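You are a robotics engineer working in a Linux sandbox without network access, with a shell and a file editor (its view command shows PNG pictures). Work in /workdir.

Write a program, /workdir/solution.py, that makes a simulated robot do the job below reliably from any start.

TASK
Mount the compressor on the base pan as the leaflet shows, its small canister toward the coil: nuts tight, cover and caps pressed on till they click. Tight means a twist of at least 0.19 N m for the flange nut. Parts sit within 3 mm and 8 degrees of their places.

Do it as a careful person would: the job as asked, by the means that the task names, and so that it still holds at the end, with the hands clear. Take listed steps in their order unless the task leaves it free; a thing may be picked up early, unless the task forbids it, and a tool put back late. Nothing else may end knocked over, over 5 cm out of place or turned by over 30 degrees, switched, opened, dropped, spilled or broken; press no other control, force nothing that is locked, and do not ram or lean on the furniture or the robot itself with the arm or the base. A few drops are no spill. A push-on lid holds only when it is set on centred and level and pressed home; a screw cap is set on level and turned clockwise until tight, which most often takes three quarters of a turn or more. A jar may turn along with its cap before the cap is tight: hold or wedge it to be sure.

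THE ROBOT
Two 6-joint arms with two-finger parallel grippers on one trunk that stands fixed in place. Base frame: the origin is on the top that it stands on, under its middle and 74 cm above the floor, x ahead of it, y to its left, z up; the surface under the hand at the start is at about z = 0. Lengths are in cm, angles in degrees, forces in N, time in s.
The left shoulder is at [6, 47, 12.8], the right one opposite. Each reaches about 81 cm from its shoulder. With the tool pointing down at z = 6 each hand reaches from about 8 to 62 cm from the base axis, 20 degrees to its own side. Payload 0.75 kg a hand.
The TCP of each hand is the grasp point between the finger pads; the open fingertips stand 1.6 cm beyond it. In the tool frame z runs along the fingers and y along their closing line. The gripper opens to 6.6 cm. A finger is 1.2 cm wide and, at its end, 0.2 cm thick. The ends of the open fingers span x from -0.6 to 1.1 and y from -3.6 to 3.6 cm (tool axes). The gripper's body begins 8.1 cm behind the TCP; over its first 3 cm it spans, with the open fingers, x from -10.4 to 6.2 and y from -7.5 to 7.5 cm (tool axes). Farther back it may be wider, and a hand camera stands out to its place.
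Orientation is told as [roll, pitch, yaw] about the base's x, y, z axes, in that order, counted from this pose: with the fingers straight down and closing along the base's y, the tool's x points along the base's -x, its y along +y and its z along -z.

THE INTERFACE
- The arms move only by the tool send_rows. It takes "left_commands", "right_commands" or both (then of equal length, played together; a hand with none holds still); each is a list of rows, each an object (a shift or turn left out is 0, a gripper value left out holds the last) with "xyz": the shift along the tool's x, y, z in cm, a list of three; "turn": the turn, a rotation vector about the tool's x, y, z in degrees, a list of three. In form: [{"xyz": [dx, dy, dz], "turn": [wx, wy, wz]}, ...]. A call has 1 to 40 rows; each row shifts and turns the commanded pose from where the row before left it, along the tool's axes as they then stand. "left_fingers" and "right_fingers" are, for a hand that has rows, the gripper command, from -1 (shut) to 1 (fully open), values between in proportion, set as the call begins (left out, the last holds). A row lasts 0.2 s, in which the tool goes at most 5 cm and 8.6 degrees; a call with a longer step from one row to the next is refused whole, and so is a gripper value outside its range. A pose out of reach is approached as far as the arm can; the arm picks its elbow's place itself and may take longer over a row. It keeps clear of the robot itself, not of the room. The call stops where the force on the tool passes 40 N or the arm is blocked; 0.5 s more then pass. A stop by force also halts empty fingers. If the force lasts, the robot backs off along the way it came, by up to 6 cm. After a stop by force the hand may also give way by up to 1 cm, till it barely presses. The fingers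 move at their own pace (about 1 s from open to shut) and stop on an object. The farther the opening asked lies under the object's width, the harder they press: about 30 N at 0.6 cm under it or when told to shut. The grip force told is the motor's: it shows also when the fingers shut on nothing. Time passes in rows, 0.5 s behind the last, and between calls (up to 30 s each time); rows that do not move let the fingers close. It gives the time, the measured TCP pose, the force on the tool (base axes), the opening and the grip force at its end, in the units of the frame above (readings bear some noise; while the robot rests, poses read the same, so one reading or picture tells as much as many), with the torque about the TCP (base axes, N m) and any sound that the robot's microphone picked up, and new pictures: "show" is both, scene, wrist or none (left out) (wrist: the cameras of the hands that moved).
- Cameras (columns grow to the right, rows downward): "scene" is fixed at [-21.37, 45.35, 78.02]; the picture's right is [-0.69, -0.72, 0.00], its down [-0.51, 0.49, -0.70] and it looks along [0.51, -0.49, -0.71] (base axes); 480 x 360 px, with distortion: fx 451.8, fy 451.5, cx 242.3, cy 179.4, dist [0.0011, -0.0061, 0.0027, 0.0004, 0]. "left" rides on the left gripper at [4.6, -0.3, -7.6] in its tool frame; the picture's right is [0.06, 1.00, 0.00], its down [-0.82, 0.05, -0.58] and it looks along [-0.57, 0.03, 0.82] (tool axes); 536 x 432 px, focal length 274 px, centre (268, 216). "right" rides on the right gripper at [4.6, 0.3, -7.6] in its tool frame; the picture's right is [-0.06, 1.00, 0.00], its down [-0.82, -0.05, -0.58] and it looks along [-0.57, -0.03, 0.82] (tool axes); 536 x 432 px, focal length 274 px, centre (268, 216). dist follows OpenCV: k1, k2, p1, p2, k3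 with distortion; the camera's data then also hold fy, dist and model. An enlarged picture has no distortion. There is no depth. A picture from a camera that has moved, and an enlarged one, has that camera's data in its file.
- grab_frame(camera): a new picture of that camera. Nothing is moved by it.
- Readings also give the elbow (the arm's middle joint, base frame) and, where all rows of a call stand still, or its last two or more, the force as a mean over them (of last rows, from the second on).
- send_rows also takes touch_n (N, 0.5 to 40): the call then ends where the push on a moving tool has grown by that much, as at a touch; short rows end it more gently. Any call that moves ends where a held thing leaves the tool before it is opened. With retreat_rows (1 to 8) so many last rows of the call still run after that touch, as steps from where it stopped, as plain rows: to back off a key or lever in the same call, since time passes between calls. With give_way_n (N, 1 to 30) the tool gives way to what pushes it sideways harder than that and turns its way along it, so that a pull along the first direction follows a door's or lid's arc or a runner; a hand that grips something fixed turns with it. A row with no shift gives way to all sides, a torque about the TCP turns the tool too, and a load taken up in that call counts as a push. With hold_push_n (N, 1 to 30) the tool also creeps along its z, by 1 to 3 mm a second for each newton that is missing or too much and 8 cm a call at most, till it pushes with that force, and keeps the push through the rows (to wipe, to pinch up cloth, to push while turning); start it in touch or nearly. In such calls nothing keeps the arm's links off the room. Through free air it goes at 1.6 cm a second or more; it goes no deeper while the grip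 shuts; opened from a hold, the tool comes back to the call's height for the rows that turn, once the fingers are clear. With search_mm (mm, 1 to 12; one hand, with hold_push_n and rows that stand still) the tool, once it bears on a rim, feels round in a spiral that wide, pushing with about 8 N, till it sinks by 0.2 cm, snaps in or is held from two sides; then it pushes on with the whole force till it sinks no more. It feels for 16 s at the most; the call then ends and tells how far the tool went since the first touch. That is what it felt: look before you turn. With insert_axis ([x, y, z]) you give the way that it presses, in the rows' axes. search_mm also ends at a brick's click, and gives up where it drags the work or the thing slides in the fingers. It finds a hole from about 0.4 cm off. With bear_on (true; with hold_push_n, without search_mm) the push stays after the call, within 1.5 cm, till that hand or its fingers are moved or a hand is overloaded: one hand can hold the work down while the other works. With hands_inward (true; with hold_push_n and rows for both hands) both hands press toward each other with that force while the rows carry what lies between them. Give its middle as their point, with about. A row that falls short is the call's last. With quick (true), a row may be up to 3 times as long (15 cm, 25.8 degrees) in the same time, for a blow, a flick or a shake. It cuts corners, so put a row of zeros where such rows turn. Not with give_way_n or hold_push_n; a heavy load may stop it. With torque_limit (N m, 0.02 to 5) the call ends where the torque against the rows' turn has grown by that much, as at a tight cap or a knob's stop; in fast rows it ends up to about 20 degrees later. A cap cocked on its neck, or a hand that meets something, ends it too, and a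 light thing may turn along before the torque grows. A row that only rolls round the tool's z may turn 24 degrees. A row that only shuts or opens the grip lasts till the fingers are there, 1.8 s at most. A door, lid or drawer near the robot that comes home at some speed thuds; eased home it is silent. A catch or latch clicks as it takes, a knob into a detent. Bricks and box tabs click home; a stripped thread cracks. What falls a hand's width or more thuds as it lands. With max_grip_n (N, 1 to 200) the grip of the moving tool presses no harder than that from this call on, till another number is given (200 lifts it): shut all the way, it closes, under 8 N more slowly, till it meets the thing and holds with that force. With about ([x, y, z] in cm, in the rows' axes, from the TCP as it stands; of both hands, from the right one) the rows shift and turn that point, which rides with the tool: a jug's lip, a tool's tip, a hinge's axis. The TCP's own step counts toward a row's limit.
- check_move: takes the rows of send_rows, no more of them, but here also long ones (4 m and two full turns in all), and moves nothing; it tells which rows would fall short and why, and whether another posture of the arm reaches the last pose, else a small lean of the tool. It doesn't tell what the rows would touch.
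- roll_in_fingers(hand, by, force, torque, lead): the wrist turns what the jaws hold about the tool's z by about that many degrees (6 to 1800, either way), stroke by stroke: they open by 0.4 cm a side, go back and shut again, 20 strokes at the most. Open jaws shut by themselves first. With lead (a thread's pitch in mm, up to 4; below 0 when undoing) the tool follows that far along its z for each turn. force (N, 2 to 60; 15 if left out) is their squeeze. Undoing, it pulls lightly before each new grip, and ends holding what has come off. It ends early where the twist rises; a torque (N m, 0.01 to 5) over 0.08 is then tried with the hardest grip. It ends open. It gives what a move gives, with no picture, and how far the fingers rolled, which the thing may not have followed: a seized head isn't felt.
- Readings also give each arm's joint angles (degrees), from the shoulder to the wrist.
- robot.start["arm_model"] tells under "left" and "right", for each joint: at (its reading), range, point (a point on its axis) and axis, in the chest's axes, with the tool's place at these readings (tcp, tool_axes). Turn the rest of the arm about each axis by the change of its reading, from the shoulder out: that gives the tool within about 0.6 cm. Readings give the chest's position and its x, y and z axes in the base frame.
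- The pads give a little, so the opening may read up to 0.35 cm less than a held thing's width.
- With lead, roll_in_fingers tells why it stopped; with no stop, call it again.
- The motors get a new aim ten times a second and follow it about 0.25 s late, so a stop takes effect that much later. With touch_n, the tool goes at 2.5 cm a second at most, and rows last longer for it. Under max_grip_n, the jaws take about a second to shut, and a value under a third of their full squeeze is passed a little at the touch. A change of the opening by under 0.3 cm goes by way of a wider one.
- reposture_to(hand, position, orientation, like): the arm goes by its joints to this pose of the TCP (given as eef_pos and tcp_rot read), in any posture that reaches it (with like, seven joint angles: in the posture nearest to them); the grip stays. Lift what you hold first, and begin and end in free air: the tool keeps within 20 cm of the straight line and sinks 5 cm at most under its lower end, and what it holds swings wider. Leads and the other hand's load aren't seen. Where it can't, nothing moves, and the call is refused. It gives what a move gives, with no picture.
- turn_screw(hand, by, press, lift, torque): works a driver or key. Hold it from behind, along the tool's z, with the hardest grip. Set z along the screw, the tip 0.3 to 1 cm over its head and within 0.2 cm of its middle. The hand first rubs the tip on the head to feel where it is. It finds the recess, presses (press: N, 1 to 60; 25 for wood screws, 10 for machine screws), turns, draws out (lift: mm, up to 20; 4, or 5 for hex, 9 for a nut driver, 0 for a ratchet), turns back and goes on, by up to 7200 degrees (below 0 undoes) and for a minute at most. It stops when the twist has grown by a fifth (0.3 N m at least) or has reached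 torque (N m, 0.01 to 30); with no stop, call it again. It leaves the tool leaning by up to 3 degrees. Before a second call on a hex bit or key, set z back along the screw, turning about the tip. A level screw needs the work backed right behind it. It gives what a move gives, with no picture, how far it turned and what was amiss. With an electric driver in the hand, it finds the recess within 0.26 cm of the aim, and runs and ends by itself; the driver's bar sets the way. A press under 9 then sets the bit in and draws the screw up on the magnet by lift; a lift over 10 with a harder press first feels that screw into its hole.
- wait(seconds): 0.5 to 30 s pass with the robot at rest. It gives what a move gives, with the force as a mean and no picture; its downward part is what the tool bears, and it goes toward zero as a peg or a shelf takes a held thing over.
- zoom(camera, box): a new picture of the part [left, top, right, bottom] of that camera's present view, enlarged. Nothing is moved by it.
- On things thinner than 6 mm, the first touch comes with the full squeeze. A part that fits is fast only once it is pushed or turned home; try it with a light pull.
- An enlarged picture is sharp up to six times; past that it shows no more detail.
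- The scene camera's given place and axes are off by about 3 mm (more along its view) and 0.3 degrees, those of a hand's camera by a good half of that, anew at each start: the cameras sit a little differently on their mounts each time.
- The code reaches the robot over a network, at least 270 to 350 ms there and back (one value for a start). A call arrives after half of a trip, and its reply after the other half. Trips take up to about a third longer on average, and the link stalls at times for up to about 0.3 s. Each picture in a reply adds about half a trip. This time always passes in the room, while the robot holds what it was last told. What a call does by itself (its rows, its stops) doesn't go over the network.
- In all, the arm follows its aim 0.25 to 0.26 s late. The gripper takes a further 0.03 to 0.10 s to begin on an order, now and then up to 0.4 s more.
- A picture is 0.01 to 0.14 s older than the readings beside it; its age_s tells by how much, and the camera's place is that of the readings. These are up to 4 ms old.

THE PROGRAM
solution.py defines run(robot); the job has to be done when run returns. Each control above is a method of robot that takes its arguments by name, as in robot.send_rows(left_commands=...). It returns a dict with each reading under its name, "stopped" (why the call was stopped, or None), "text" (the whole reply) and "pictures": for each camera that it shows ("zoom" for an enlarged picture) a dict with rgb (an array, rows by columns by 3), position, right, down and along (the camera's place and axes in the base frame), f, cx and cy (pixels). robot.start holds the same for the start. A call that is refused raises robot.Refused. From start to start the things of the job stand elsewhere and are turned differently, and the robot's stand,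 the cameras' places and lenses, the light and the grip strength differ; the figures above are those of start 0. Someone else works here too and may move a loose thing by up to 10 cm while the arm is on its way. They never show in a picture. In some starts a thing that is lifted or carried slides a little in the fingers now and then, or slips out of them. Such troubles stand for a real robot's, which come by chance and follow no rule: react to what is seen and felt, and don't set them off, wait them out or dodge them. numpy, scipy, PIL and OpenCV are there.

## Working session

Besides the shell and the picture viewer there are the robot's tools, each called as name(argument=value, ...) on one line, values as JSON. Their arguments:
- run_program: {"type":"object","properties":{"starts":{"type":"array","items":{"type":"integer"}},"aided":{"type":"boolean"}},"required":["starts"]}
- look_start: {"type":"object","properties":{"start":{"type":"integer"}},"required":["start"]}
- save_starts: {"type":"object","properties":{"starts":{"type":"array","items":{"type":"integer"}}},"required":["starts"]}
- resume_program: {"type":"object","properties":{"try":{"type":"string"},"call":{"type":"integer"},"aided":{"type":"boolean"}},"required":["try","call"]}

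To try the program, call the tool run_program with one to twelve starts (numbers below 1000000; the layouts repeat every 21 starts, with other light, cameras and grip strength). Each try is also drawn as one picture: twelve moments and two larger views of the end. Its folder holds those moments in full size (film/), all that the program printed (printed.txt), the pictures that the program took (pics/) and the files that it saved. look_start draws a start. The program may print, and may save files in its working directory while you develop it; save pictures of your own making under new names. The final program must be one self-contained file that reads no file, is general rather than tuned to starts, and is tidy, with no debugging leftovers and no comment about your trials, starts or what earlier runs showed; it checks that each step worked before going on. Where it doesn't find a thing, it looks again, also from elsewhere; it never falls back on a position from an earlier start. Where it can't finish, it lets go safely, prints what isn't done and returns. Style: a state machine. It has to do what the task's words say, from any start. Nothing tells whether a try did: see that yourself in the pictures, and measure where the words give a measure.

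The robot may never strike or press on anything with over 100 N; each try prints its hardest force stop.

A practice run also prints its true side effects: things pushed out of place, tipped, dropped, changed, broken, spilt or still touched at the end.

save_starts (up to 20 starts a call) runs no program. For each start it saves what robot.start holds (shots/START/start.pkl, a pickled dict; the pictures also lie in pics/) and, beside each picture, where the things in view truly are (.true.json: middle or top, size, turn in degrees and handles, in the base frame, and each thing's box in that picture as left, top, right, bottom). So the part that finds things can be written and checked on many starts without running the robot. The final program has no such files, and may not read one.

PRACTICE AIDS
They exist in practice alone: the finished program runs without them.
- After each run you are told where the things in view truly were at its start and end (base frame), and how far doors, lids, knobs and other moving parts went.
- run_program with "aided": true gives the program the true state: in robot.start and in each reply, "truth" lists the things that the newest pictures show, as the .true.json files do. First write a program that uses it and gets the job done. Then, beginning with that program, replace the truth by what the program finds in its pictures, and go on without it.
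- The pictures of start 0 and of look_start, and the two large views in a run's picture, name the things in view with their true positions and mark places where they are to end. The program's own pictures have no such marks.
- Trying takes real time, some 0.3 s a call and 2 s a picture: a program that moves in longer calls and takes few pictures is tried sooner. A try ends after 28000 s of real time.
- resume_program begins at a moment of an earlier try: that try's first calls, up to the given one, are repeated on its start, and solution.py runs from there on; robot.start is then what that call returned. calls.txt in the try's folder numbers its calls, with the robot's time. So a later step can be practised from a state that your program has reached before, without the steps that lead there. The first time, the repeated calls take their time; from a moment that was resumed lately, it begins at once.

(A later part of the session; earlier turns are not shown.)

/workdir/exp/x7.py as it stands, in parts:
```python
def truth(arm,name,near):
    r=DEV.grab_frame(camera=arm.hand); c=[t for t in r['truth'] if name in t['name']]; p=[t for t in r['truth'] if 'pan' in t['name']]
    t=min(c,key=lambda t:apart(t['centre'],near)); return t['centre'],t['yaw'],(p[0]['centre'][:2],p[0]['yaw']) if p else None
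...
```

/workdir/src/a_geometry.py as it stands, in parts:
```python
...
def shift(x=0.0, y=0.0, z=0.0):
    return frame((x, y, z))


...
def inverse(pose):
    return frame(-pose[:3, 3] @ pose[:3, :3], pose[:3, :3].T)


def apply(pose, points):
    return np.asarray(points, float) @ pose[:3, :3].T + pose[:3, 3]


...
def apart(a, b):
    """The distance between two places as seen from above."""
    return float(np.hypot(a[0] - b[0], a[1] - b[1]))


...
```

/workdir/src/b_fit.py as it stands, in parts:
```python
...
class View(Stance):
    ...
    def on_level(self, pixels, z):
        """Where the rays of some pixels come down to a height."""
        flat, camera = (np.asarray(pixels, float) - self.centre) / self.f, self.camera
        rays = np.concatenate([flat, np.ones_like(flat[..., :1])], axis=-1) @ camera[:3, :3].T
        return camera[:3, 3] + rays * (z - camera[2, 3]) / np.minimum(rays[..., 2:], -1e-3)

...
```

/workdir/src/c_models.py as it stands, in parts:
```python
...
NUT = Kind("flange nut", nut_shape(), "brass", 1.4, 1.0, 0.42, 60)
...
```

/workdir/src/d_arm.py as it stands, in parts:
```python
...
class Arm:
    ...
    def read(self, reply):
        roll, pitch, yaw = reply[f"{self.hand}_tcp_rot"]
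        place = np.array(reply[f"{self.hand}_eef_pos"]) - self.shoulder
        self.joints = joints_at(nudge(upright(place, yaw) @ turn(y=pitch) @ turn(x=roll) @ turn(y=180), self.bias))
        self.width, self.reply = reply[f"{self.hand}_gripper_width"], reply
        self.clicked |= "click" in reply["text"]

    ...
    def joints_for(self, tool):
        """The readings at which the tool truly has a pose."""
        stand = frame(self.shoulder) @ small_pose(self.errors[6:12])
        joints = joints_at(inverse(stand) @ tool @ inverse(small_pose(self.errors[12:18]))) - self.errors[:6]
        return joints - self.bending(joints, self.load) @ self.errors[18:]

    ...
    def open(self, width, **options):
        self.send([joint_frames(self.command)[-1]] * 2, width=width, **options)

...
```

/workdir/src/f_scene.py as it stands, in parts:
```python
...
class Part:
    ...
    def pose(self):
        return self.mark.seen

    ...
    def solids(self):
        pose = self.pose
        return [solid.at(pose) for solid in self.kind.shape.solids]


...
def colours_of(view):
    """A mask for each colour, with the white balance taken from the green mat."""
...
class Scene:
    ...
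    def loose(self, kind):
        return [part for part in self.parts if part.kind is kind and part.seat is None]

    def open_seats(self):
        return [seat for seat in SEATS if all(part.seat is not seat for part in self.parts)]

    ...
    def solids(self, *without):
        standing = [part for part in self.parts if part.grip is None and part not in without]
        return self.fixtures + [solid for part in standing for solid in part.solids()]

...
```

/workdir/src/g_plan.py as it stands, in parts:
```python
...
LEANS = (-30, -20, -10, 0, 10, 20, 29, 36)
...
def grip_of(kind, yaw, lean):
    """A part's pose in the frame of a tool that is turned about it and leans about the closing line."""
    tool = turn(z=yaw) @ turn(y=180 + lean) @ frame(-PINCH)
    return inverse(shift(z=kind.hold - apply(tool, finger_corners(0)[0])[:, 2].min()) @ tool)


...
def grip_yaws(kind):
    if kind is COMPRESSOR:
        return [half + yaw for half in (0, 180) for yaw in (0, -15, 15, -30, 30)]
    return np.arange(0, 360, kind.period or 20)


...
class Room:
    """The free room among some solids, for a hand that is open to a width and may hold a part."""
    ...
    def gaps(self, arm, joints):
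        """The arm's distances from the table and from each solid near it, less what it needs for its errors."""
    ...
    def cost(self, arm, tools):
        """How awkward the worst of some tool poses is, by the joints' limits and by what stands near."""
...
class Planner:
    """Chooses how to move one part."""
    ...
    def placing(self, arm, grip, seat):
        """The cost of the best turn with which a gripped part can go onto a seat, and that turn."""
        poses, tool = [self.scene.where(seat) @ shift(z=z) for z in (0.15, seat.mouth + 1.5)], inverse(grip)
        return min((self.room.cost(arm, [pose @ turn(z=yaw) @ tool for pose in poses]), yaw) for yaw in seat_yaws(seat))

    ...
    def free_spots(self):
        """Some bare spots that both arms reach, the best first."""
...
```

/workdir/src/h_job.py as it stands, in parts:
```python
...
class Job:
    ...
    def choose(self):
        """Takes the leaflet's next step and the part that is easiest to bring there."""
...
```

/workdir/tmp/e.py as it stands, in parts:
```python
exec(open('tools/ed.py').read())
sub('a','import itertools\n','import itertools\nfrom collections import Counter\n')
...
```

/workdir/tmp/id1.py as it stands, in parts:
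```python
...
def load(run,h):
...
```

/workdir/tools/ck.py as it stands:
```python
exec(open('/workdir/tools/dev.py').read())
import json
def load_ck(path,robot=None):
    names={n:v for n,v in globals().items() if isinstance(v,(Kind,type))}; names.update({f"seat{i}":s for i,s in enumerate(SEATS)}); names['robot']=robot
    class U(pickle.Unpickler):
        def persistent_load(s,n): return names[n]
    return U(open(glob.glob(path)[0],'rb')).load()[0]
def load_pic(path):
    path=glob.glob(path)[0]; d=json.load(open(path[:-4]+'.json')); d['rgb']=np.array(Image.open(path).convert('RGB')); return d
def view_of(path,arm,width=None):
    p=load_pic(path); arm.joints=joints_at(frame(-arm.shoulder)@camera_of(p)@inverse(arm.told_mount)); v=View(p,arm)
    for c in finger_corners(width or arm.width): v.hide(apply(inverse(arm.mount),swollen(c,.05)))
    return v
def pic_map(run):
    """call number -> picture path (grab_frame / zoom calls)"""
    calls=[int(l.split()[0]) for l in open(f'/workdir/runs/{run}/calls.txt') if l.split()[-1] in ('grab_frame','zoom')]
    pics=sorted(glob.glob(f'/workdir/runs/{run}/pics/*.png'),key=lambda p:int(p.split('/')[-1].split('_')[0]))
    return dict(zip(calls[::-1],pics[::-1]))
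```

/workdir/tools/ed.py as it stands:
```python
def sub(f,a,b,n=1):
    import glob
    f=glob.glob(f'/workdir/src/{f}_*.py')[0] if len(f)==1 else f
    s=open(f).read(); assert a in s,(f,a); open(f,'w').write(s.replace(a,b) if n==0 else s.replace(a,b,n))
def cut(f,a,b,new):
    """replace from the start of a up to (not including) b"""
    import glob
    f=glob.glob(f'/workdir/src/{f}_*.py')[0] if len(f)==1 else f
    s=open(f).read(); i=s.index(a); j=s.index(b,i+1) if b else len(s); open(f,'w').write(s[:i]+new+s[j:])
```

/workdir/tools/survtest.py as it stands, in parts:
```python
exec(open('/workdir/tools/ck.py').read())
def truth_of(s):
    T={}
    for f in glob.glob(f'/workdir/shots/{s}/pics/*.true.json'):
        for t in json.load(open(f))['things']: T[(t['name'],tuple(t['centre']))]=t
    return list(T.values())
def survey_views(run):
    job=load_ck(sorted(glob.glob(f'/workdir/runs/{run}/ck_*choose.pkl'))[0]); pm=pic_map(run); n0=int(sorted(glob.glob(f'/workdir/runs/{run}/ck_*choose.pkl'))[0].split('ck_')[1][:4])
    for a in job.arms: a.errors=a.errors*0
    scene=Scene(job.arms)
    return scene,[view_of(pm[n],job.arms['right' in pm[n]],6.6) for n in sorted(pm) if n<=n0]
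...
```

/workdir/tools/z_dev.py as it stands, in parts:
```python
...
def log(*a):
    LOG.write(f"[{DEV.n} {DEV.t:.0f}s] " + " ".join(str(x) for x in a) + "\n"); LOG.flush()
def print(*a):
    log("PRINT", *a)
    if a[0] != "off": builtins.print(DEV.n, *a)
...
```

View /workdir/tmp/m.png

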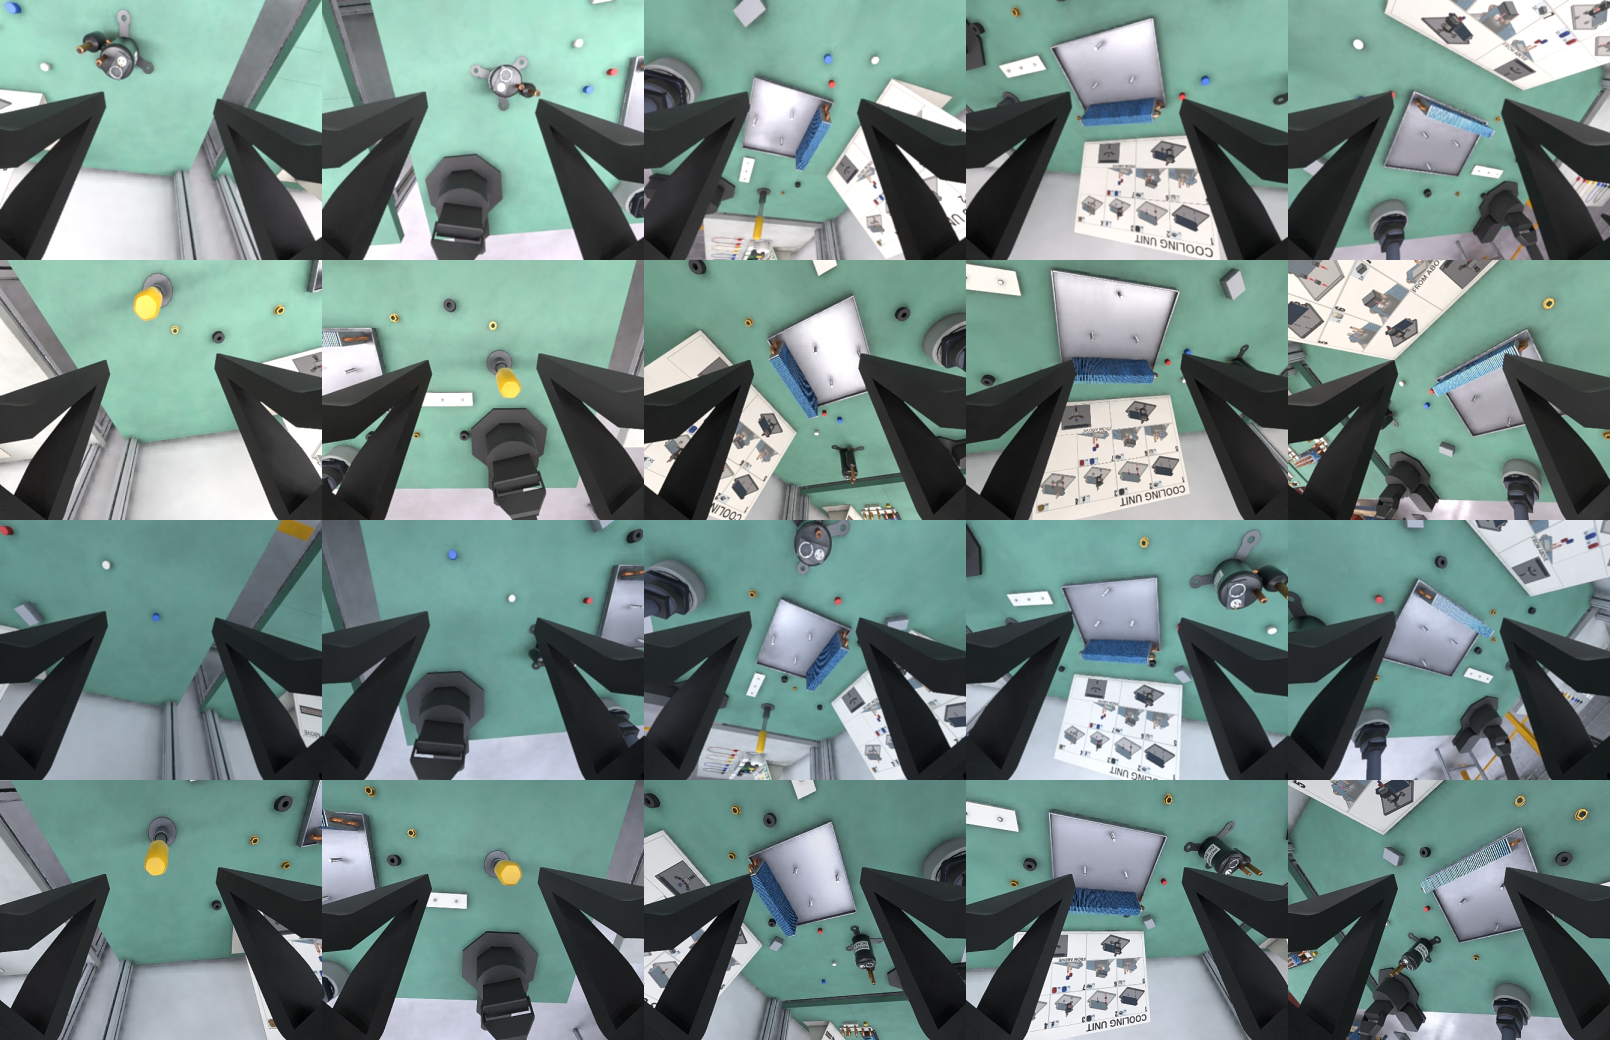

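run_program(starts=[21,22,23,24,25,26,27,28,29,30,31,32], aided=true)

```text
start 21: the program ran to its end; ended at 76 s after 36 calls; force stops 0; side effects: none; picture: runs/041_start21/film.png
truly, at the start (base frame, cm): compressor middle [38.5, 27.5, 6.4], turned 152.0 degrees; rubber grommet middle [27.0, -42.8, 0.8], turned 110.0 degrees; rubber grommet middle [17.5, -2.9, 0.8], turned -34.0 degrees; rubber grommet middle [18.1, -37.2, 0.8], turned -156.0 degrees; overload protector middle [5.7, 9.2, 0.7], turned -12.0 degrees; flange nut middle [31.7, -24.2, 0.5], turned -59.0 degrees; flange nut middle [47.3, -3.6, 0.5], turned -6.0 degrees; flange nut middle [45.1, -10.4, 0.5], turned -61.0 degrees; terminal cover middle [16.1, 5.2, 1.2], turned 95.0 degrees; red pipe cap middle [22.9, 19.3, 0.8], turned -128.0 degrees; blue pipe cap middle [23.7, 32.9, 0.8], turned 119.0 degrees; base pan middle [31.0, 0.0, 3.9], turned -90.0 degrees; leaflet middle [63.0, -9.7, 13.3], turned -82.0 degrees; nut driver middle [33.0, -39.0, 9.3], turned -90.0 degrees
truly, at the end (base frame, cm): compressor middle [38.5, 27.5, 6.4], turned 152.0 degrees; rubber grommet middle [27.0, -42.8, 0.8], turned 110.0 degrees; rubber grommet middle [17.5, -2.9, 0.8], turned -34.0 degrees; rubber grommet middle [18.1, -37.2, 0.8], turned -156.0 degrees; overload protector middle [5.7, 9.2, 0.7], turned -12.0 degrees; flange nut middle [31.7, -24.2, 0.5], turned -59.0 degrees; flange nut middle [47.3, -3.6, 0.5], turned -6.0 degrees; flange nut middle [45.1, -10.4, 0.5], turned -61.0 degrees; terminal cover middle [16.1, 5.2, 1.2], turned 95.0 degrees; red pipe cap middle [22.9, 19.3, 0.8], turned -128.0 degrees; blue pipe cap middle [23.7, 32.9, 0.8], turned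 119.0 degrees; nut driver middle [33.0, -39.0, 9.3], turned -90.0 degrees

start 22: the program ran to its end; ended at 71 s after 36 calls; force stops 0; side effects: none; picture: runs/041_start22/film.png
truly, at the start (base frame, cm): compressor middle [29.8, 25.1, 6.4], turned -49.0 degrees; rubber grommet middle [30.0, -28.4, 0.8], turned 36.0 degrees; rubber grommet middle [8.8, -3.0, 0.8], turned -43.0 degrees; rubber grommet middle [16.6, -24.7, 0.8], turned -34.0 degrees; overload protector middle [36.3, 38.0, 0.7], turned -98.0 degrees; flange nut middle [14.5, -15.2, 0.5], turned -160.0 degrees; flange nut middle [13.8, -33.0, 0.5], turned 160.0 degrees; flange nut middle [37.8, -21.7, 0.5], turned 175.0 degrees; terminal cover middle [45.6, 28.0, 1.2], turned 99.0 degrees; red pipe cap middle [47.2, 10.7, 0.8], turned -160.0 degrees; blue pipe cap middle [44.8, 36.4, 0.8], turned -168.0 degrees; base pan middle [31.0, 0.0, 3.9], turned -90.0 degrees; leaflet middle [64.1, -7.9, 13.3], turned -84.0 degrees; nut driver middle [33.0, -39.0, 9.3], turned -90.0 degrees
truly, at the end (base frame, cm): compressor middle [29.8, 25.1, 6.4], turned -49.0 degrees; rubber grommet middle [30.0, -28.4, 0.8], turned 36.0 degrees; rubber grommet middle [8.8, -3.0, 0.8], turned -43.0 degrees; rubber grommet middle [16.6, -24.7, 0.8], turned -34.0 degrees; overload protector middle [36.3, 38.0, 0.7], turned -98.0 degrees; flange nut middle [14.5, -15.2, 0.5], turned -160.0 degrees; flange nut middle [13.8, -33.0, 0.5], turned 160.0 degrees; flange nut middle [37.8, -21.7, 0.5], turned 175.0 degrees; terminal cover middle [45.6, 28.0, 1.2], turned 99.0 degrees; red pipe cap middle [47.2, 10.7, 0.8], turned -160.0 degrees; blue pipe cap middle [44.8, 36.4, 0.8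], turned -168.0 degrees; nut driver middle [33.0, -39.0, 9.3], turned -90.0 degrees

start 23: the program ran to its end; ended at 73 s after 36 calls; force stops 0; side effects: none; picture: runs/041_start23/film.png
truly, at the start (base frame, cm): compressor middle [36.4, 20.9, 6.4], turned 74.0 degrees; rubber grommet middle [42.0, -32.3, 0.8], turned 38.0 degrees; rubber grommet middle [11.6, -25.7, 0.8], turned -96.0 degrees; rubber grommet middle [27.6, -42.6, 0.8], turned -72.0 degrees; flange nut middle [29.2, -23.2, 0.5], turned 132.0 degrees; flange nut middle [45.4, -19.4, 0.5], turned -62.0 degrees; flange nut middle [11.9, -30.7, 0.5], turned 172.0 degrees; terminal cover middle [47.4, 36.0, 1.2], turned 101.0 degrees; red pipe cap middle [24.6, 33.2, 0.8], turned 116.0 degrees; blue pipe cap middle [28.6, 31.7, 0.8], turned 125.0 degrees; base pan middle [31.0, -5.0, 3.9], turned -90.0 degrees; leaflet middle [60.9, 4.0, 13.3], turned -97.0 degrees; nut driver middle [33.0, -44.0, 9.3], turned -90.0 degrees
truly, at the end (base frame, cm): compressor middle [36.4, 20.9, 6.4], turned 74.0 degrees; rubber grommet middle [42.0, -32.3, 0.8], turned 38.0 degrees; rubber grommet middle [11.6, -25.7, 0.8], turned -96.0 degrees; rubber grommet middle [27.6, -42.6, 0.8], turned -72.0 degrees; overload protector middle [19.4, 25.2, 0.7], turned 57.0 degrees; flange nut middle [29.2, -23.2, 0.5], turned 132.0 degrees; flange nut middle [45.4, -19.4, 0.5], turned -62.0 degrees; flange nut middle [11.9, -30.7, 0.5], turned 172.0 degrees; terminal cover middle [47.4, 36.0, 1.2], turned 101.0 degrees; red pipe cap middle [24.6, 33.2, 0.8], turned 116.0 degrees; blue pipe cap middle [28.6, 31.7, 0.8], turned 125.0 degrees; nut driver middle [33.0, -44.0, 9.3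], turned -90.0 degrees

start 24: the program ran to its end; ended at 72 s after 36 calls; force stops 0; side effects: none; picture: runs/041_start24/film.png
truly, at the start (base frame, cm): compressor middle [20.4, 23.8, 6.4], turned 97.0 degrees; rubber grommet middle [44.6, -12.1, 0.8], turned -30.0 degrees; rubber grommet middle [17.1, -9.6, 0.8], turned 117.0 degrees; overload protector middle [40.1, 32.9, 0.7], turned -71.0 degrees; flange nut middle [43.1, -23.8, 0.5], turned 12.0 degrees; flange nut middle [44.4, -0.1, 0.5], turned -164.0 degrees; flange nut middle [45.0, -28.6, 0.5], turned 14.0 degrees; terminal cover middle [35.3, 24.4, 1.2], turned -175.0 degrees; red pipe cap middle [41.8, 20.0, 0.8], turned 161.0 degrees; blue pipe cap middle [20.1, 44.4, 0.8], turned 82.0 degrees; base pan middle [31.0, 0.0, 3.9], turned -90.0 degrees; leaflet middle [59.2, -7.1, 13.3], turned -89.0 degrees; nut driver middle [33.0, -39.0, 9.3], turned -90.0 degrees
truly, at the end (base frame, cm): compressor middle [20.4, 23.8, 6.4], turned 97.0 degrees; rubber grommet middle [16.4, -32.5, 0.8], turned -172.0 degrees; rubber grommet middle [44.6, -12.1, 0.8], turned -30.0 degrees; rubber grommet middle [17.1, -9.6, 0.8], turned 117.0 degrees; overload protector middle [40.1, 32.9, 0.7], turned -71.0 degrees; flange nut middle [43.1, -23.8, 0.5], turned 12.0 degrees; flange nut middle [44.4, -0.1, 0.5], turned -164.0 degrees; flange nut middle [45.0, -28.6, 0.5], turned 14.0 degrees; terminal cover middle [35.3, 24.4, 1.2], turned -175.0 degrees; red pipe cap middle [41.8, 20.0, 0.8], turned 161.0 degrees; blue pipe cap middle [20.1, 44.4, 0.8], turned 82.0 degrees; nut driver middle [33.0, -39.0, 9.3], turned -90.0 degrees

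start 25: the program ran to its end; ended at 75 s after 36 calls; force stops 0; side effects: none; picture: runs/041_start25/film.png
truly, at the start (base frame, cm): compressor middle [36.2, 26.4, 6.4], turned 84.0 degrees; rubber grommet middle [21.3, 11.4, 0.8], turned -49.0 degrees; rubber grommet middle [8.1, -34.4, 0.8], turned -170.0 degrees; rubber grommet middle [11.3, -17.4, 0.8], turned -27.0 degrees; overload protector middle [19.3, 36.5, 0.7], turned -118.0 degrees; flange nut middle [37.6, -26.4, 0.5], turned 165.0 degrees; flange nut middle [14.7, -32.0, 0.5], turned 27.0 degrees; flange nut middle [38.5, -30.9, 0.5], turned 0.0 degrees; terminal cover middle [33.0, 44.4, 1.2], turned 51.0 degrees; red pipe cap middle [9.8, 5.3, 0.8], turned 11.0 degrees; blue pipe cap middle [23.1, 17.3, 0.8], turned 155.0 degrees; base pan middle [26.0, -5.0, 3.9], turned -90.0 degrees; leaflet middle [53.6, -9.3, 13.3], turned -92.0 degrees; nut driver middle [28.0, -44.0, 9.3], turned -90.0 degrees
truly, at the end (base frame, cm): compressor middle [36.2, 26.4, 6.4], turned 84.0 degrees; rubber grommet middle [21.3, 11.4, 0.8], turned -49.0 degrees; rubber grommet middle [8.1, -34.4, 0.8], turned -170.0 degrees; rubber grommet middle [11.3, -17.4, 0.8], turned -27.0 degrees; overload protector middle [19.3, 36.5, 0.7], turned -118.0 degrees; flange nut middle [37.6, -26.4, 0.5], turned 165.0 degrees; flange nut middle [14.7, -32.0, 0.5], turned 27.0 degrees; flange nut middle [38.5, -30.9, 0.5], turned 0.0 degrees; terminal cover middle [33.0, 44.4, 1.2], turned 51.0 degrees; red pipe cap middle [9.8, 5.3, 0.8], turned 11.0 degrees; blue pipe cap middle [23.1, 17.3, 0.8], turned 155.0 degrees; nut driver middle [28.0, -44.0, 9.3], turned -90.0 degrees

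start 26: the program ran to its end; ended at 73 s after 36 calls; force stops 0; side effects: none; picture: runs/041_start26/film.png
truly, at the start (base frame, cm): compressor middle [29.2, 26.5, 6.4], turned -90.0 degrees; rubber grommet middle [22.2, -42.5, 0.8], turned -48.0 degrees; rubber grommet middle [30.2, -25.1, 0.8], turned 85.0 degrees; overload protector middle [42.2, 22.4, 0.7], turned -171.0 degrees; flange nut middle [25.0, -24.2, 1.3], turned -133.0 degrees; flange nut middle [14.1, -29.1, 0.5], turned -79.0 degrees; flange nut middle [20.2, -17.3, 0.5], turned 81.0 degrees; terminal cover middle [31.1, 43.7, 1.2], turned -72.0 degrees; red pipe cap middle [7.6, 13.9, 0.8], turned -14.0 degrees; blue pipe cap middle [4.4, 20.9, 0.8], turned 117.0 degrees; base pan middle [31.0, 0.0, 3.9], turned -90.0 degrees; leaflet middle [58.2, 8.8, 13.3], turned -101.0 degrees; nut driver middle [33.0, -39.0, 9.3], turned -90.0 degrees
truly, at the end (base frame, cm): compressor middle [29.2, 26.5, 6.4], turned -90.0 degrees; rubber grommet middle [22.2, -42.5, 0.8], turned -48.0 degrees; rubber grommet middle [30.2, -25.1, 0.8], turned 85.0 degrees; rubber grommet middle [44.5, -22.3, 0.8], turned -36.0 degrees; overload protector middle [42.2, 22.4, 0.7], turned -171.0 degrees; flange nut middle [25.0, -24.2, 1.3], turned -133.0 degrees; flange nut middle [14.1, -29.1, 0.5], turned -79.0 degrees; flange nut middle [20.2, -17.3, 0.5], turned 81.0 degrees; terminal cover middle [31.1, 43.7, 1.2], turned -72.0 degrees; red pipe cap middle [7.6, 13.9, 0.8], turned -14.0 degrees; blue pipe cap middle [4.4, 20.9, 0.8], turned 117.0 degrees; nut driver middle [33.0, -39.0, 9.3], turned -90.0 degrees

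start 27: the program ran to its end; ended at 74 s after 36 calls; force stops 0; side effects: none; picture: runs/041_start27/film.png
truly, at the start (base frame, cm): compressor middle [7.8, 21.1, 6.4], turned -83.0 degrees; rubber grommet middle [48.0, -13.9, 0.8], turned 43.0 degrees; rubber grommet middle [35.2, -27.2, 0.8], turned 25.0 degrees; rubber grommet middle [44.4, -21.7, 0.8], turned 128.0 degrees; overload protector middle [54.9, 20.9, 0.7], turned -128.0 degrees; flange nut middle [20.9, -25.0, 0.5], turned -93.0 degrees; flange nut middle [16.2, -26.5, 0.5], turned 38.0 degrees; flange nut middle [26.4, -46.7, 0.5], turned 10.0 degrees; terminal cover middle [30.1, 25.8, 1.2], turned 13.0 degrees; red pipe cap middle [41.9, 15.0, 0.8], turned -160.0 degrees; blue pipe cap middle [47.9, 17.2, 0.8], turned -57.0 degrees; base pan middle [31.0, -10.0, 3.9], turned -90.0 degrees; leaflet middle [66.1, -10.2, 13.3], turned -88.0 degrees; nut driver middle [33.0, -49.0, 9.3], turned -90.0 degrees
truly, at the end (base frame, cm): compressor middle [7.8, 21.1, 6.4], turned -83.0 degrees; rubber grommet middle [48.0, -13.9, 0.8], turned 43.0 degrees; rubber grommet middle [35.2, -27.2, 0.8], turned 25.0 degrees; rubber grommet middle [44.4, -21.7, 0.8], turned 128.0 degrees; overload protector middle [54.9, 20.9, 0.7], turned -128.0 degrees; flange nut middle [20.9, -25.0, 0.5], turned -93.0 degrees; flange nut middle [16.2, -26.5, 0.5], turned 38.0 degrees; flange nut middle [26.4, -46.7, 0.5], turned 10.0 degrees; terminal cover middle [30.1, 25.8, 1.2], turned 13.0 degrees; red pipe cap middle [41.9, 15.0, 0.8], turned -160.0 degrees; blue pipe cap middle [47.9, 17.2, 0.8], turned -57.0 degrees; nut driver middle [33.0, -49.0, 9.3], turned -90.0 degrees

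start 28: the program ran to its end; ended at 74 s after 36 calls; force stops 0; side effects: none; picture: runs/041_start28/film.png
truly, at the start (base frame, cm): compressor middle [34.0, 35.9, 6.4], turned 154.0 degrees; rubber grommet middle [8.2, -9.3, 0.8], turned -128.0 degrees; rubber grommet middle [40.0, -33.6, 0.8], turned -145.0 degrees; rubber grommet middle [8.3, -34.9, 0.8], turned 126.0 degrees; overload protector middle [39.6, 19.1, 0.7], turned 58.0 degrees; flange nut middle [8.3, -21.7, 0.5], turned -46.0 degrees; flange nut middle [37.9, -21.5, 0.5], turned -72.0 degrees; flange nut middle [36.1, -42.5, 0.5], turned 8.0 degrees; terminal cover middle [13.5, 18.9, 1.2], turned -127.0 degrees; red pipe cap middle [33.3, 11.0, 0.8], turned 142.0 degrees; blue pipe cap middle [30.0, 15.9, 0.8], turned -69.0 degrees; base pan middle [26.0, -5.0, 3.9], turned -90.0 degrees; leaflet middle [57.5, -3.5, 13.3], turned -86.0 degrees; nut driver middle [28.0, -44.0, 9.3], turned -90.0 degrees
truly, at the end (base frame, cm): compressor middle [34.0, 35.9, 6.4], turned 154.0 degrees; rubber grommet middle [8.2, -9.3, 0.8], turned -128.0 degrees; rubber grommet middle [40.0, -33.6, 0.8], turned -145.0 degrees; rubber grommet middle [8.3, -34.9, 0.8], turned 126.0 degrees; overload protector middle [39.6, 19.1, 0.7], turned 58.0 degrees; flange nut middle [8.3, -21.7, 0.5], turned -46.0 degrees; flange nut middle [37.9, -21.5, 0.5], turned -72.0 degrees; flange nut middle [36.1, -42.5, 0.5], turned 8.0 degrees; terminal cover middle [13.5, 18.9, 1.2], turned -127.0 degrees; red pipe cap middle [33.3, 11.0, 0.8], turned 142.0 degrees; blue pipe cap middle [30.0, 15.9, 0.8], turned -69.0 degrees; nut driver middle [28.0, -44.0, 9.3], turned -90.0 degrees

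start 29: the program ran to its end; ended at 74 s after 36 calls; force stops 0; side effects: none; picture: runs/041_start29/film.png
truly, at the start (base frame, cm): compressor middle [29.0, 24.8, 6.4], turned -174.0 degrees; rubber grommet middle [14.2, -3.3, 0.8], turned -7.0 degrees; rubber grommet middle [13.6, -29.0, 0.8], turned 123.0 degrees; rubber grommet middle [9.4, -18.3, 0.8], turned -144.0 degrees; overload protector middle [18.1, 41.0, 0.7], turned 86.0 degrees; flange nut middle [30.8, -20.0, 0.5], turned -156.0 degrees; flange nut middle [30.9, -33.8, 0.5], turned -163.0 degrees; flange nut middle [17.3, -17.1, 0.5], turned 56.0 degrees; terminal cover middle [11.5, 13.4, 1.2], turned -146.0 degrees; red pipe cap middle [36.8, 38.2, 0.8], turned -4.0 degrees; blue pipe cap middle [31.7, 43.0, 0.8], turned 107.0 degrees; base pan middle [31.0, 0.0, 3.9], turned -90.0 degrees; leaflet middle [61.0, -10.7, 13.3], turned -81.0 degrees; nut driver middle [33.0, -39.0, 9.3], turned -90.0 degrees
truly, at the end (base frame, cm): compressor middle [29.0, 24.8, 6.4], turned -174.0 degrees; rubber grommet middle [14.2, -3.3, 0.8], turned -7.0 degrees; rubber grommet middle [13.6, -29.0, 0.8], turned 123.0 degrees; rubber grommet middle [9.4, -18.3, 0.8], turned -144.0 degrees; overload protector middle [18.1, 41.0, 0.7], turned 86.0 degrees; flange nut middle [30.8, -20.0, 0.5], turned -156.0 degrees; flange nut middle [30.9, -33.8, 0.5], turned -163.0 degrees; flange nut middle [17.3, -17.1, 0.5], turned 56.0 degrees; terminal cover middle [11.5, 13.4, 1.2], turned -146.0 degrees; red pipe cap middle [36.8, 38.2, 0.8], turned -4.0 degrees; blue pipe cap middle [31.7, 43.0, 0.8], turned 107.0 degrees; nut driver middle [33.0, -39.0, 9.3], turned -90.0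 degrees

start 30: the program ran to its end; ended at 71 s after 36 calls; force stops 0; side effects: none; picture: runs/041_start30/film.png
truly, at the start (base frame, cm): compressor middle [8.6, 21.7, 6.4], turned 130.0 degrees; rubber grommet middle [45.1, 22.7, 0.8], turned -85.0 degrees; rubber grommet middle [29.4, -14.0, 0.8], turned 12.0 degrees; overload protector middle [30.0, 31.3, 0.7], turned 32.0 degrees; flange nut middle [12.2, -11.1, 0.5], turned 19.0 degrees; flange nut middle [37.1, -8.9, 0.5], turned -67.0 degrees; flange nut middle [15.3, -16.4, 0.5], turned -104.0 degrees; terminal cover middle [38.2, 58.8, 1.2], turned 25.0 degrees; red pipe cap middle [43.1, 35.2, 0.8], turned -32.0 degrees; blue pipe cap middle [20.5, 38.1, 0.8], turned 169.0 degrees; nut driver middle [33.0, -29.0, 9.3], turned -90.0 degrees; base pan middle [31.0, 10.0, 3.9], turned -90.0 degrees
truly, at the end (base frame, cm): compressor middle [8.6, 21.7, 6.4], turned 130.0 degrees; rubber grommet middle [45.1, 22.7, 0.8], turned -85.0 degrees; rubber grommet middle [16.3, -31.8, 0.8], turned -61.0 degrees; rubber grommet middle [29.4, -14.0, 0.8], turned 12.0 degrees; overload protector middle [30.0, 31.3, 0.7], turned 32.0 degrees; flange nut middle [12.2, -11.1, 0.5], turned 19.0 degrees; flange nut middle [37.1, -8.9, 0.5], turned -67.0 degrees; flange nut middle [15.3, -16.4, 0.5], turned -104.0 degrees; terminal cover middle [38.2, 58.8, 1.2], turned 25.0 degrees; blue pipe cap middle [20.5, 38.1, 0.8], turned 169.0 degrees; nut driver middle [33.0, -29.0, 9.3], turned -90.0 degrees

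start 31: the program ran to its end; ended at 76 s after 36 calls; force stops 0; side effects: none; picture: runs/041_start31/film.png
truly, at the start (base frame, cm): compressor middle [9.6, 14.8, 6.4], turned 168.0 degrees; rubber grommet middle [32.1, -26.7, 0.8], turned 4.0 degrees; rubber grommet middle [12.3, -10.4, 0.8], turned -105.0 degrees; rubber grommet middle [12.2, -15.2, 0.8], turned 53.0 degrees; overload protector middle [38.3, 27.2, 0.7], turned -121.0 degrees; flange nut middle [18.1, -25.4, 0.5], turned -159.0 degrees; flange nut middle [46.9, -40.4, 0.5], turned -137.0 degrees; terminal cover middle [34.6, 18.2, 1.2], turned -3.0 degrees; red pipe cap middle [32.5, 34.3, 0.8], turned 142.0 degrees; blue pipe cap middle [25.3, 16.6, 0.8], turned -70.0 degrees; base pan middle [31.0, -5.0, 3.9], turned -90.0 degrees; leaflet middle [56.0, -2.1, 13.3], turned -90.0 degrees
truly, at the end (base frame, cm): compressor middle [9.6, 14.8, 6.4], turned 168.0 degrees; rubber grommet middle [32.1, -26.7, 0.8], turned 4.0 degrees; rubber grommet middle [12.3, -10.4, 0.8], turned -105.0 degrees; rubber grommet middle [12.2, -15.2, 0.8], turned 53.0 degrees; overload protector middle [38.3, 27.2, 0.7], turned -121.0 degrees; flange nut middle [18.1, -25.4, 0.5], turned -159.0 degrees; flange nut middle [46.9, -40.4, 0.5], turned -137.0 degrees; flange nut middle [18.0, -0.7, 0.5], turned -120.0 degrees; terminal cover middle [34.6, 18.2, 1.2], turned -3.0 degrees; red pipe cap middle [32.5, 34.3, 0.8], turned 142.0 degrees; blue pipe cap middle [25.3, 16.6, 0.8], turned -70.0 degrees; nut driver middle [33.0, -44.0, 9.3], turned -90.0 degrees

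start 32: the program ran to its end; ended at 76 s after 36 calls; force stops 0; side effects: none; picture: runs/041_start32/film.png
truly, at the start (base frame, cm): compressor middle [29.9, 13.6, 6.4], turned 112.0 degrees; rubber grommet middle [14.3, -9.4, 0.8], turned -143.0 degrees; rubber grommet middle [30.2, -29.4, 0.8], turned -147.0 degrees; rubber grommet middle [30.9, -38.3, 0.8], turned -31.0 degrees; overload protector middle [16.1, 23.2, 0.7], turned 154.0 degrees; flange nut middle [47.8, -17.9, 0.5], turned 38.0 degrees; flange nut middle [7.5, -15.0, 0.5], turned 111.0 degrees; terminal cover middle [37.0, 29.3, 1.2], turned -136.0 degrees; red pipe cap middle [16.9, 17.4, 0.8], turned 75.0 degrees; blue pipe cap middle [48.0, 12.4, 0.8], turned -69.0 degrees; base pan middle [31.0, -10.0, 3.9], turned -90.0 degrees; leaflet middle [63.4, -21.4, 13.3], turned -87.0 degrees
truly, at the end (base frame, cm): compressor middle [29.9, 13.6, 6.4], turned 112.0 degrees; rubber grommet middle [14.3, -9.4, 0.8], turned -143.0 degrees; rubber grommet middle [30.2, -29.4, 0.8], turned -147.0 degrees; rubber grommet middle [30.9, -38.3, 0.8], turned -31.0 degrees; overload protector middle [16.1, 23.2, 0.7], turned 154.0 degrees; flange nut middle [47.8, -17.9, 0.5], turned 38.0 degrees; flange nut middle [7.5, -15.0, 0.5], turned 111.0 degrees; terminal cover middle [37.0, 29.3, 1.2], turned -136.0 degrees; red pipe cap middle [16.9, 17.4, 0.8], turned 75.0 degrees; blue pipe cap middle [48.0, 12.4, 0.8], turned -69.0 degrees; nut driver middle [33.0, -49.0, 9.3], turned -90.0 degrees
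```

```bash
cd /workdir && python3 - <<'E'
exec(open('tools/ed.py').read())
sub('tools/survtest.py',"    return list(T.values())","""    for f in glob.glob('/workdir/runs/*/truth.pkl'):
        if int(f.split('start')[1].split('/')[0])%21==s:
            for t in pickle.load(open(f,'rb')): T[(t['name'],tuple(t['centre']))]=t
    U=[]
    for t in T.values():
        if not any(u['name']==t['name'] and apart(u['centre'],t['centre'])<.5 for u in U): U.append(t)
    return U""")
E
cat > tmp/v.py <<'E'
import sys; sys.argv=sys.argv[:1]
exec(open('/workdir/tools/survtest.py').read())
from collections import defaultdict
S=defaultdict(list)
for p in sorted(glob.glob('/workdir/runs/04[01]_*')):
    run=p.split('/')[-1]; scene,views=survey_views(run); T=truth_of(int(run.split('start')[1])%21)
    job=load_ck(sorted(glob.glob(p+'/ck_*choose.pkl'))[0])
    for v in views:
        v.arm.errors=job.arms[v.arm.hand=='right'].errors
    for v in views:
        c=colours_of(v); bal=np.median(v.smooth[c['mat']&(v.clear>0)],axis=0); g=v.smooth[...,1]/bal[1]
        L,n=ndimage.label(~c['mat'])
        for k,w in enumerate(ndimage.find_objects(L),1):
            m=L[w]==k
            if m.sum()<12 or m.sum()>4000 or (v.clear[w][m]==0).any(): continue
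            pl=v.on_level(np.argwhere(m).mean(0)[::-1]+(w[1].start,w[0].start),1); t=min(T,key=lambda t:apart(t['centre'],pl))
            if apart(t['centre'],pl)<2.5:
                ray=apply(inverse(v.camera),pl); a=ray[2]**3/np.linalg.norm(ray)/v.f**2
                S[t['name']].append([m.sum()*a,np.median(g[w][m])]+[c[q][w][m].sum()*a for q in('dark','pale','red','brass','blue')])
for k,s in S.items(): print(k,len(s)); print(np.percentile(s,[2,50,98],axis=0).round(2))
E
python3 tmp/v.py
```

```text
compressor 4
[[ 1.72  0.34  0.95  0.12  0.    0.    0.  ]
 [25.76  0.41 16.57  2.11  0.    0.    0.  ]
 [54.65  0.49 36.08  4.56  0.13  2.7   0.  ]]
blue pipe cap 84
[[2.95 0.6  0.   0.   0.   0.   2.2 ]
 [3.46 0.74 0.   0.   0.   0.   2.65]
 [3.79 0.88 0.   0.   0.   0.   3.02]]
red pipe cap 101
[[2.7  0.5  0.   0.17 1.59 0.   0.  ]
 [3.64 0.64 0.18 0.76 1.94 0.   0.  ]
 [4.46 0.76 0.41 1.67 2.25 0.   0.  ]]
overload protector 90
[[2.34 1.05 0.   2.06 0.   0.   0.  ]
 [2.7  1.24 0.   2.5  0.   0.   0.  ]
 [3.13 1.55 0.14 2.96 0.   0.   0.  ]]
flange nut 283
[[2.77 0.71 0.   0.13 0.   0.91 0.  ]
 [3.11 0.82 0.   0.62 0.   1.91 0.  ]
 [3.62 1.   0.13 1.72 0.   2.2  0.  ]]
rubber grommet 248
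[[3.05 0.28 2.68 0.   0.   0.   0.  ]
 [4.65 0.36 4.46 0.   0.   0.   0.  ]
 [5.2  0.5  5.02 0.   0.   0.   0.  ]]
terminal cover 70
[[15.76  0.89  0.02  8.94  0.    0.    0.  ]
 [18.03  1.14  3.39 14.47  0.    0.    0.  ]
 [19.54  1.25  6.99 16.3   0.    0.    0.  ]]
nut driver 41
[[18.92  0.41  3.36  0.    0.    0.    0.  ]
 [42.06  0.93 12.45  1.42  0.   24.74  0.  ]
 [57.62  1.03 21.56  6.42  0.   30.29  0.  ]]
```

```bash
cd /workdir && cat > tools/slides.py <<'E'
import re,glob,sys,numpy as np
for a in sys.argv[1:]:
  for f in sorted(glob.glob(f'/workdir/runs/{a}/log.txt')):
    out=[];st='';c=0
    for l in open(f):
        m=re.match(r'\[(\d+) (\d+)s\] STATE (\w+)',l)
        if m: st=m.group(3); c+=st=='carry'
        m=re.match(r'\[(\d+) (\d+)s\] +fit (.*?) q([\d.]+).*moved\[(.*?)\]',l)
        if m and st in('carry','align') and m.group(3) not in('landmark','base pan'):
            v=np.array(m.group(5).split(),float)
            if np.linalg.norm(v[:3])>.22 or np.linalg.norm(v[3:])>3.5: out.append(f"{m.group(1)} {st} {m.group(3)[-6:]} {v.round(1)}".replace('  ',' '))
        if 'thud' in l: out.append(l[:12]+' THUD')
    print(f.split('/')[-2],c,' | '.join(out)[:330])
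E
python3 tools/slides.py '01[56]_*' '036_*' '040_*'; tools/mv 040_start0 219 223 | cut -c1-150
```

```text
040_start0 7 225 align ressor [-0.1 0. -0.4 0.9 1.9 -4. ] | [348 684s]   THUD
040_start1 12 427 carry ge nut [ 0. -0. -0.4 1.2 1.6 -0.1] | 671 carry ge nut [ 0.  0. -0.4 -2.7 2. -1.2] | 750 align tector [ 0.1 -0.1 -0.3 -3.7 -3.6 -0.1] | 836 carry tector [-0.1 0.1 -0.6 1.4 1. -0.1]
040_start10 12 222 align ressor [-0.1 -0. -0.6 0.4 2. -3.4] | 367 carry ge nut [ 0. -0. -0. -2.1 2.8 0.6] | 820 align tector [ 0. -0.1 -0.2 -1. -0.1 0. ]
040_start12 7 120 carry rommet [ 0.2 -0.  0.2 -0.5 -4.2 0. ] | 373 carry ge nut [ 0. -0. -0.2 3.1 -0.3 0.1]
040_start14 8 
040_start2 9 416 align ge nut [ 0. -0.  0. -3.5 0.9 0.2] | 508 align ge nut [ 0.  0. -0.2 0.5 -0.7 -0.5]
040_start3 7 301 align ge nut [ 0.  0.1 -0.3 -1.2 1.1 0.1] | 349 align ge nut [-0.1 -0.2 -0.2 -3.7 1.2 -0.6] | 354 align ge nut [ 0. -0. -0.2 -3.8 0.9 -0.3]
040_start4 9 
040_start5 11 
040_start6 14 
040_start7 5 
040_start9 15 668 carry tector [-0.  0. -0.3 -0.7 -0.8 -0.2] | 727 carry cover [ 0. -0. -0.1 -3.5 -1.2 0.3] | 846 align ed cap [ 0.  0. -0.5 0.5 5.4 0. ] | 868 align ed cap [ 0.  0. -0.5 0.5 5.4 -0. ]
219 l rows10 [0.75 -0.56 -3.85 1.8 -1.1 0.4 ] pos[38.44 27.55 10.25] F[0.3 -1.0 -12.0] T[-0.09 -0.08 0.03] w5.54 g29.4
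222 l rows40 [-3.08 -13.04 -5.92 -9.3 -3.4 136.3 ] pos[35.63 11.91 19.62] F[-6.0 7.8 -9.4] T[0.08 0.12 0.08] w5.51 g28.8
223 l rows32 [-13.22 5.85 8.33 -4.1 4.3 106.9 ] pos[26.91 -0.51 12.76] F[1.7 -1.1 -2.6] T[0.05 0.28 -0.12] w5.51 g28.9
```

```bash
cd /workdir && tools/mv 040_start2 171 177 | sed -E 's/ T\[.*//; s/rows[0-9]+ \[[^]]*\]//' | cut -c1-150; tools/mv 040_start5 470 476 | sed -E 's/ T\[.*//; s/rows[0-9]+ \[[^]]*\]//' | cut -c1-150;  W=150 tools/lg 040_start2 326 345 | grep -v lower; cat > tmp/v.py <<'E'
exec(open('/workdir/tools/ck.py').read())
job=load_ck('/workdir/runs/040_start2/ck_0177_recover*'); a=job.arm; room=Room(job.scene.solids(job.part),a.width); print(a.joints,room.gaps(a,a.joints))
job=load_ck('/workdir/runs/040_start5/ck_0476_recover*'); a=job.arm; room=Room(job.scene.solids(job.part),a.width); print(a.joints,room.gaps(a,a.joints))
job=load_ck('/workdir/runs/040_start3/ck_0491_choose*'); p=job.scene.loose(NUT)[0]; P=Planner(job.scene,job.arms,p); print(p.pose[:3,3],P.free_spots())
for arm in job.arms:
  for lean in LEANS:
    r=[]
    for yaw in grip_yaws(NUT):
        t=p.pose@inverse(grip_of(NUT,yaw,lean)); q=arm.joints_for(t); r.append((round(P.room.cost(arm,[t,shift(z=3)@t]),1),round(q[2]),round(P.room.gaps(arm,q).min(),1)))
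    print(arm.hand,lean,str(r).replace('np.float64',''),P.placing(arm,grip_of(NUT,0,lean),job.scene.open_seats()[0]))
E
python3 tmp/v.py
```

```text
171 r  pos[26.02 -41.27 4.12] F[-4.2 -1.9 -1.3]
 glide [0.2 0.13 0.02] went [0.3 0.21 0.13 -0.27 0.42 0.25] lead [-0.42 2.49 0.31 -2.5 -2.2 2.95]
172 r  pos[25.95 -41.33 3.57] F[0.3 1.5 4.1]
 glide [-0.05 -0.04 -0.45] went [-0.04 -0.05 -0.55 0.27 -0.43 0.29] lead [-0.12 0.02 0.52 -0.03 -0. 0.34]
173 r  pos[25.9 -41.35 3.19] F[1.0 -0.3 4.2]
 glide [-0.03 -0.02 -0.45] went [-0.03 -0.01 -0.37 -0. -0.07 -0.36] lead [0.26 0.23 0.55 -0.22 -0.19 0.56]
174 r  pos[25.83 -41.41 2.81] F[1.3 -0.3 3.0]
 glide [-0.02 -0.01 -0.45] went [-0.05 -0.05 -0.37 -0.07 -0.15 -0.16] lead [0.15 0.46 0.51 -0.3 -0.52 0.44]
175 r  pos[25.82 -41.4 2.37] F[2.5 -1.8 3.1]
 glide [0. 0.01 -0.45] went [0.02 0.02 -0.44 -0. -0.06 0.05] lead [0.13 0.52 0.49 -0.35 -0.56 0.49]
176 r  pos[25.81 -41.39 2.25] F[2.0 0.2 3.1]
 glide [-0. 0.01 -0.45] went [-0. 0.01 -0.12 0.07 -0.08 0.06] lead [0.14 1.45 0.69 -1.22 -1.29 1.65]
177 r  pos[25.79 -41.4 2.23] F[1.1 -1.1 2.4]
 glide [-0. -0. -0.45] went [-0.02 -0.01 -0.02 -0.07 0.05 -0.04] lead [0.1 2.55 1.06 -2.51 -2.46 3.26]
470 l  pos[42.48 21.8 4.43] F[-5.8 5.7 -0.2]
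 glide [0.21 -0.09 0.12] went [0.35 -0.2 0.46 0.21 0.23 0.16] lead [0. 1.37 -1.32 0.23 1.12 -0.15]
471 l  pos[42.45 21.8 4.11] F[2.3 -2.6 1.5]
 glide [-0.09 0.06 -0.45] went [-0.03 -0. -0.32 -0.09 -0.05 -0.01] lead [0.3 -0.04 1.07 0.16 -0.65 -0.22]
472 l  pos[42.36 21.87 3.64] F[1.4 -1.5 2.6]
 glide [-0.06 0.06 -0.45] went [-0.09 0.07 -0.47 -0.21 -0.23 -0.15] lead [0.31 0.31 0.96 0.17 -0.57 -0.32]
473 l  pos[42.21 21.99 2.8] F[-0.2 -0.6 2.1]
 glide [-0.01 0.02 -0.45] went [-0.15 0.12 -0.84 0.04 -0.08 0.15] lead [0.33 0.44 0.57 0.1 -0.3 -0.08]
474 l  pos[42.2 22.01 2.26] F[-1.8 1.3 2.4]
 glide [0.08 -0.04 -0.45] went [-0.01 0.02 -0.54 0.2 0.25 0.01] lead [0.33 0.35 0.51 0.09 -0.45 -0.06]
475 l  pos[42.57 21.78 2.32] F[-6.7 4.8 0.9]
 glide [0.09 -0.06 -0.15] went [0.37 -0.23 0.06 0.21 0.23 0.04] lead [0.27 0.33 -0.05 0.06 -0.18 -0.07]
476 l  pos[42.62 21.71 2.17] F[-7.5 5.5 0.9]
 glide [-0. 0. -0.15] went [0.05 -0.07 -0.15 0.08 0.05 0. ] lead [0.32 0.24 0.14 0.03 -0.37 -0.02]
[326] STATE release flange nut right w1.21
[329] fit flange nut q0.82 s0.58 at[13.17 2.05 -0.44] yaw-45.0 tilt1.2 truth[14.2, 1.9, 0.5] yaw105.0 tilt0 err[-1.02 0.15 -0.44]
[331] STATE check flange nut right w2.83
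[333] fit flange nut q0.61 s1.00 at[13.17 2.04 -0.48] yaw-44.9 tilt1.3 truth[14.2, 1.9, 0.5] yaw105.0 tilt0 err[-1.02 0.15 -0.48]
[333] PRINT off [0.17 0.04 -0.48 -0.68 1.09 0.13]
[333] STATE choose flange nut right w2.83
[333] STATE approach flange nut right w2.83 cost5.1 stroke0.0 lean29 to seat4
[339] fit flange nut q0.79 s1.00 at[13.31 2.03 -0.56] yaw-44.7 tilt0.9 truth[14.2, 1.9, 0.5] yaw105.0 tilt0 err[-0.89 0.14 -0.56]
[339] PRINT flange nut, approach: no hand can bring the part to its seat
[339] STATE recover flange nut left w6.6
[342] STATE choose flange nut left w6.6
[342] STATE approach flange nut left w6.6 cost5.5 stroke0.0 lean10 to [16. -2. 0.]
[ 40.741 -16.224 157.012 -42.614  40.367 -65.219] [6.86  2.005 1.205 1.539 1.711 0.98 ]
[-35.776  32.188  83.844   2.836  74.191  20.522] [2.292 8.703 6.998 4.232 4.937 2.948 0.642]Traceback (most recent call last):
  File "/workdir/tmp/v.py", line 4, in <module>
    job=load_ck('/workdir/runs/040_start3/ck_0491_choose*'); p=job.scene.loose(NUT)[0]; P=Planner(job.scene,job.arms,p); print(p.pose[:3,3],P.free_spots())
  File "<string>", line 7, in load_ck
IndexError: list index out of range
```

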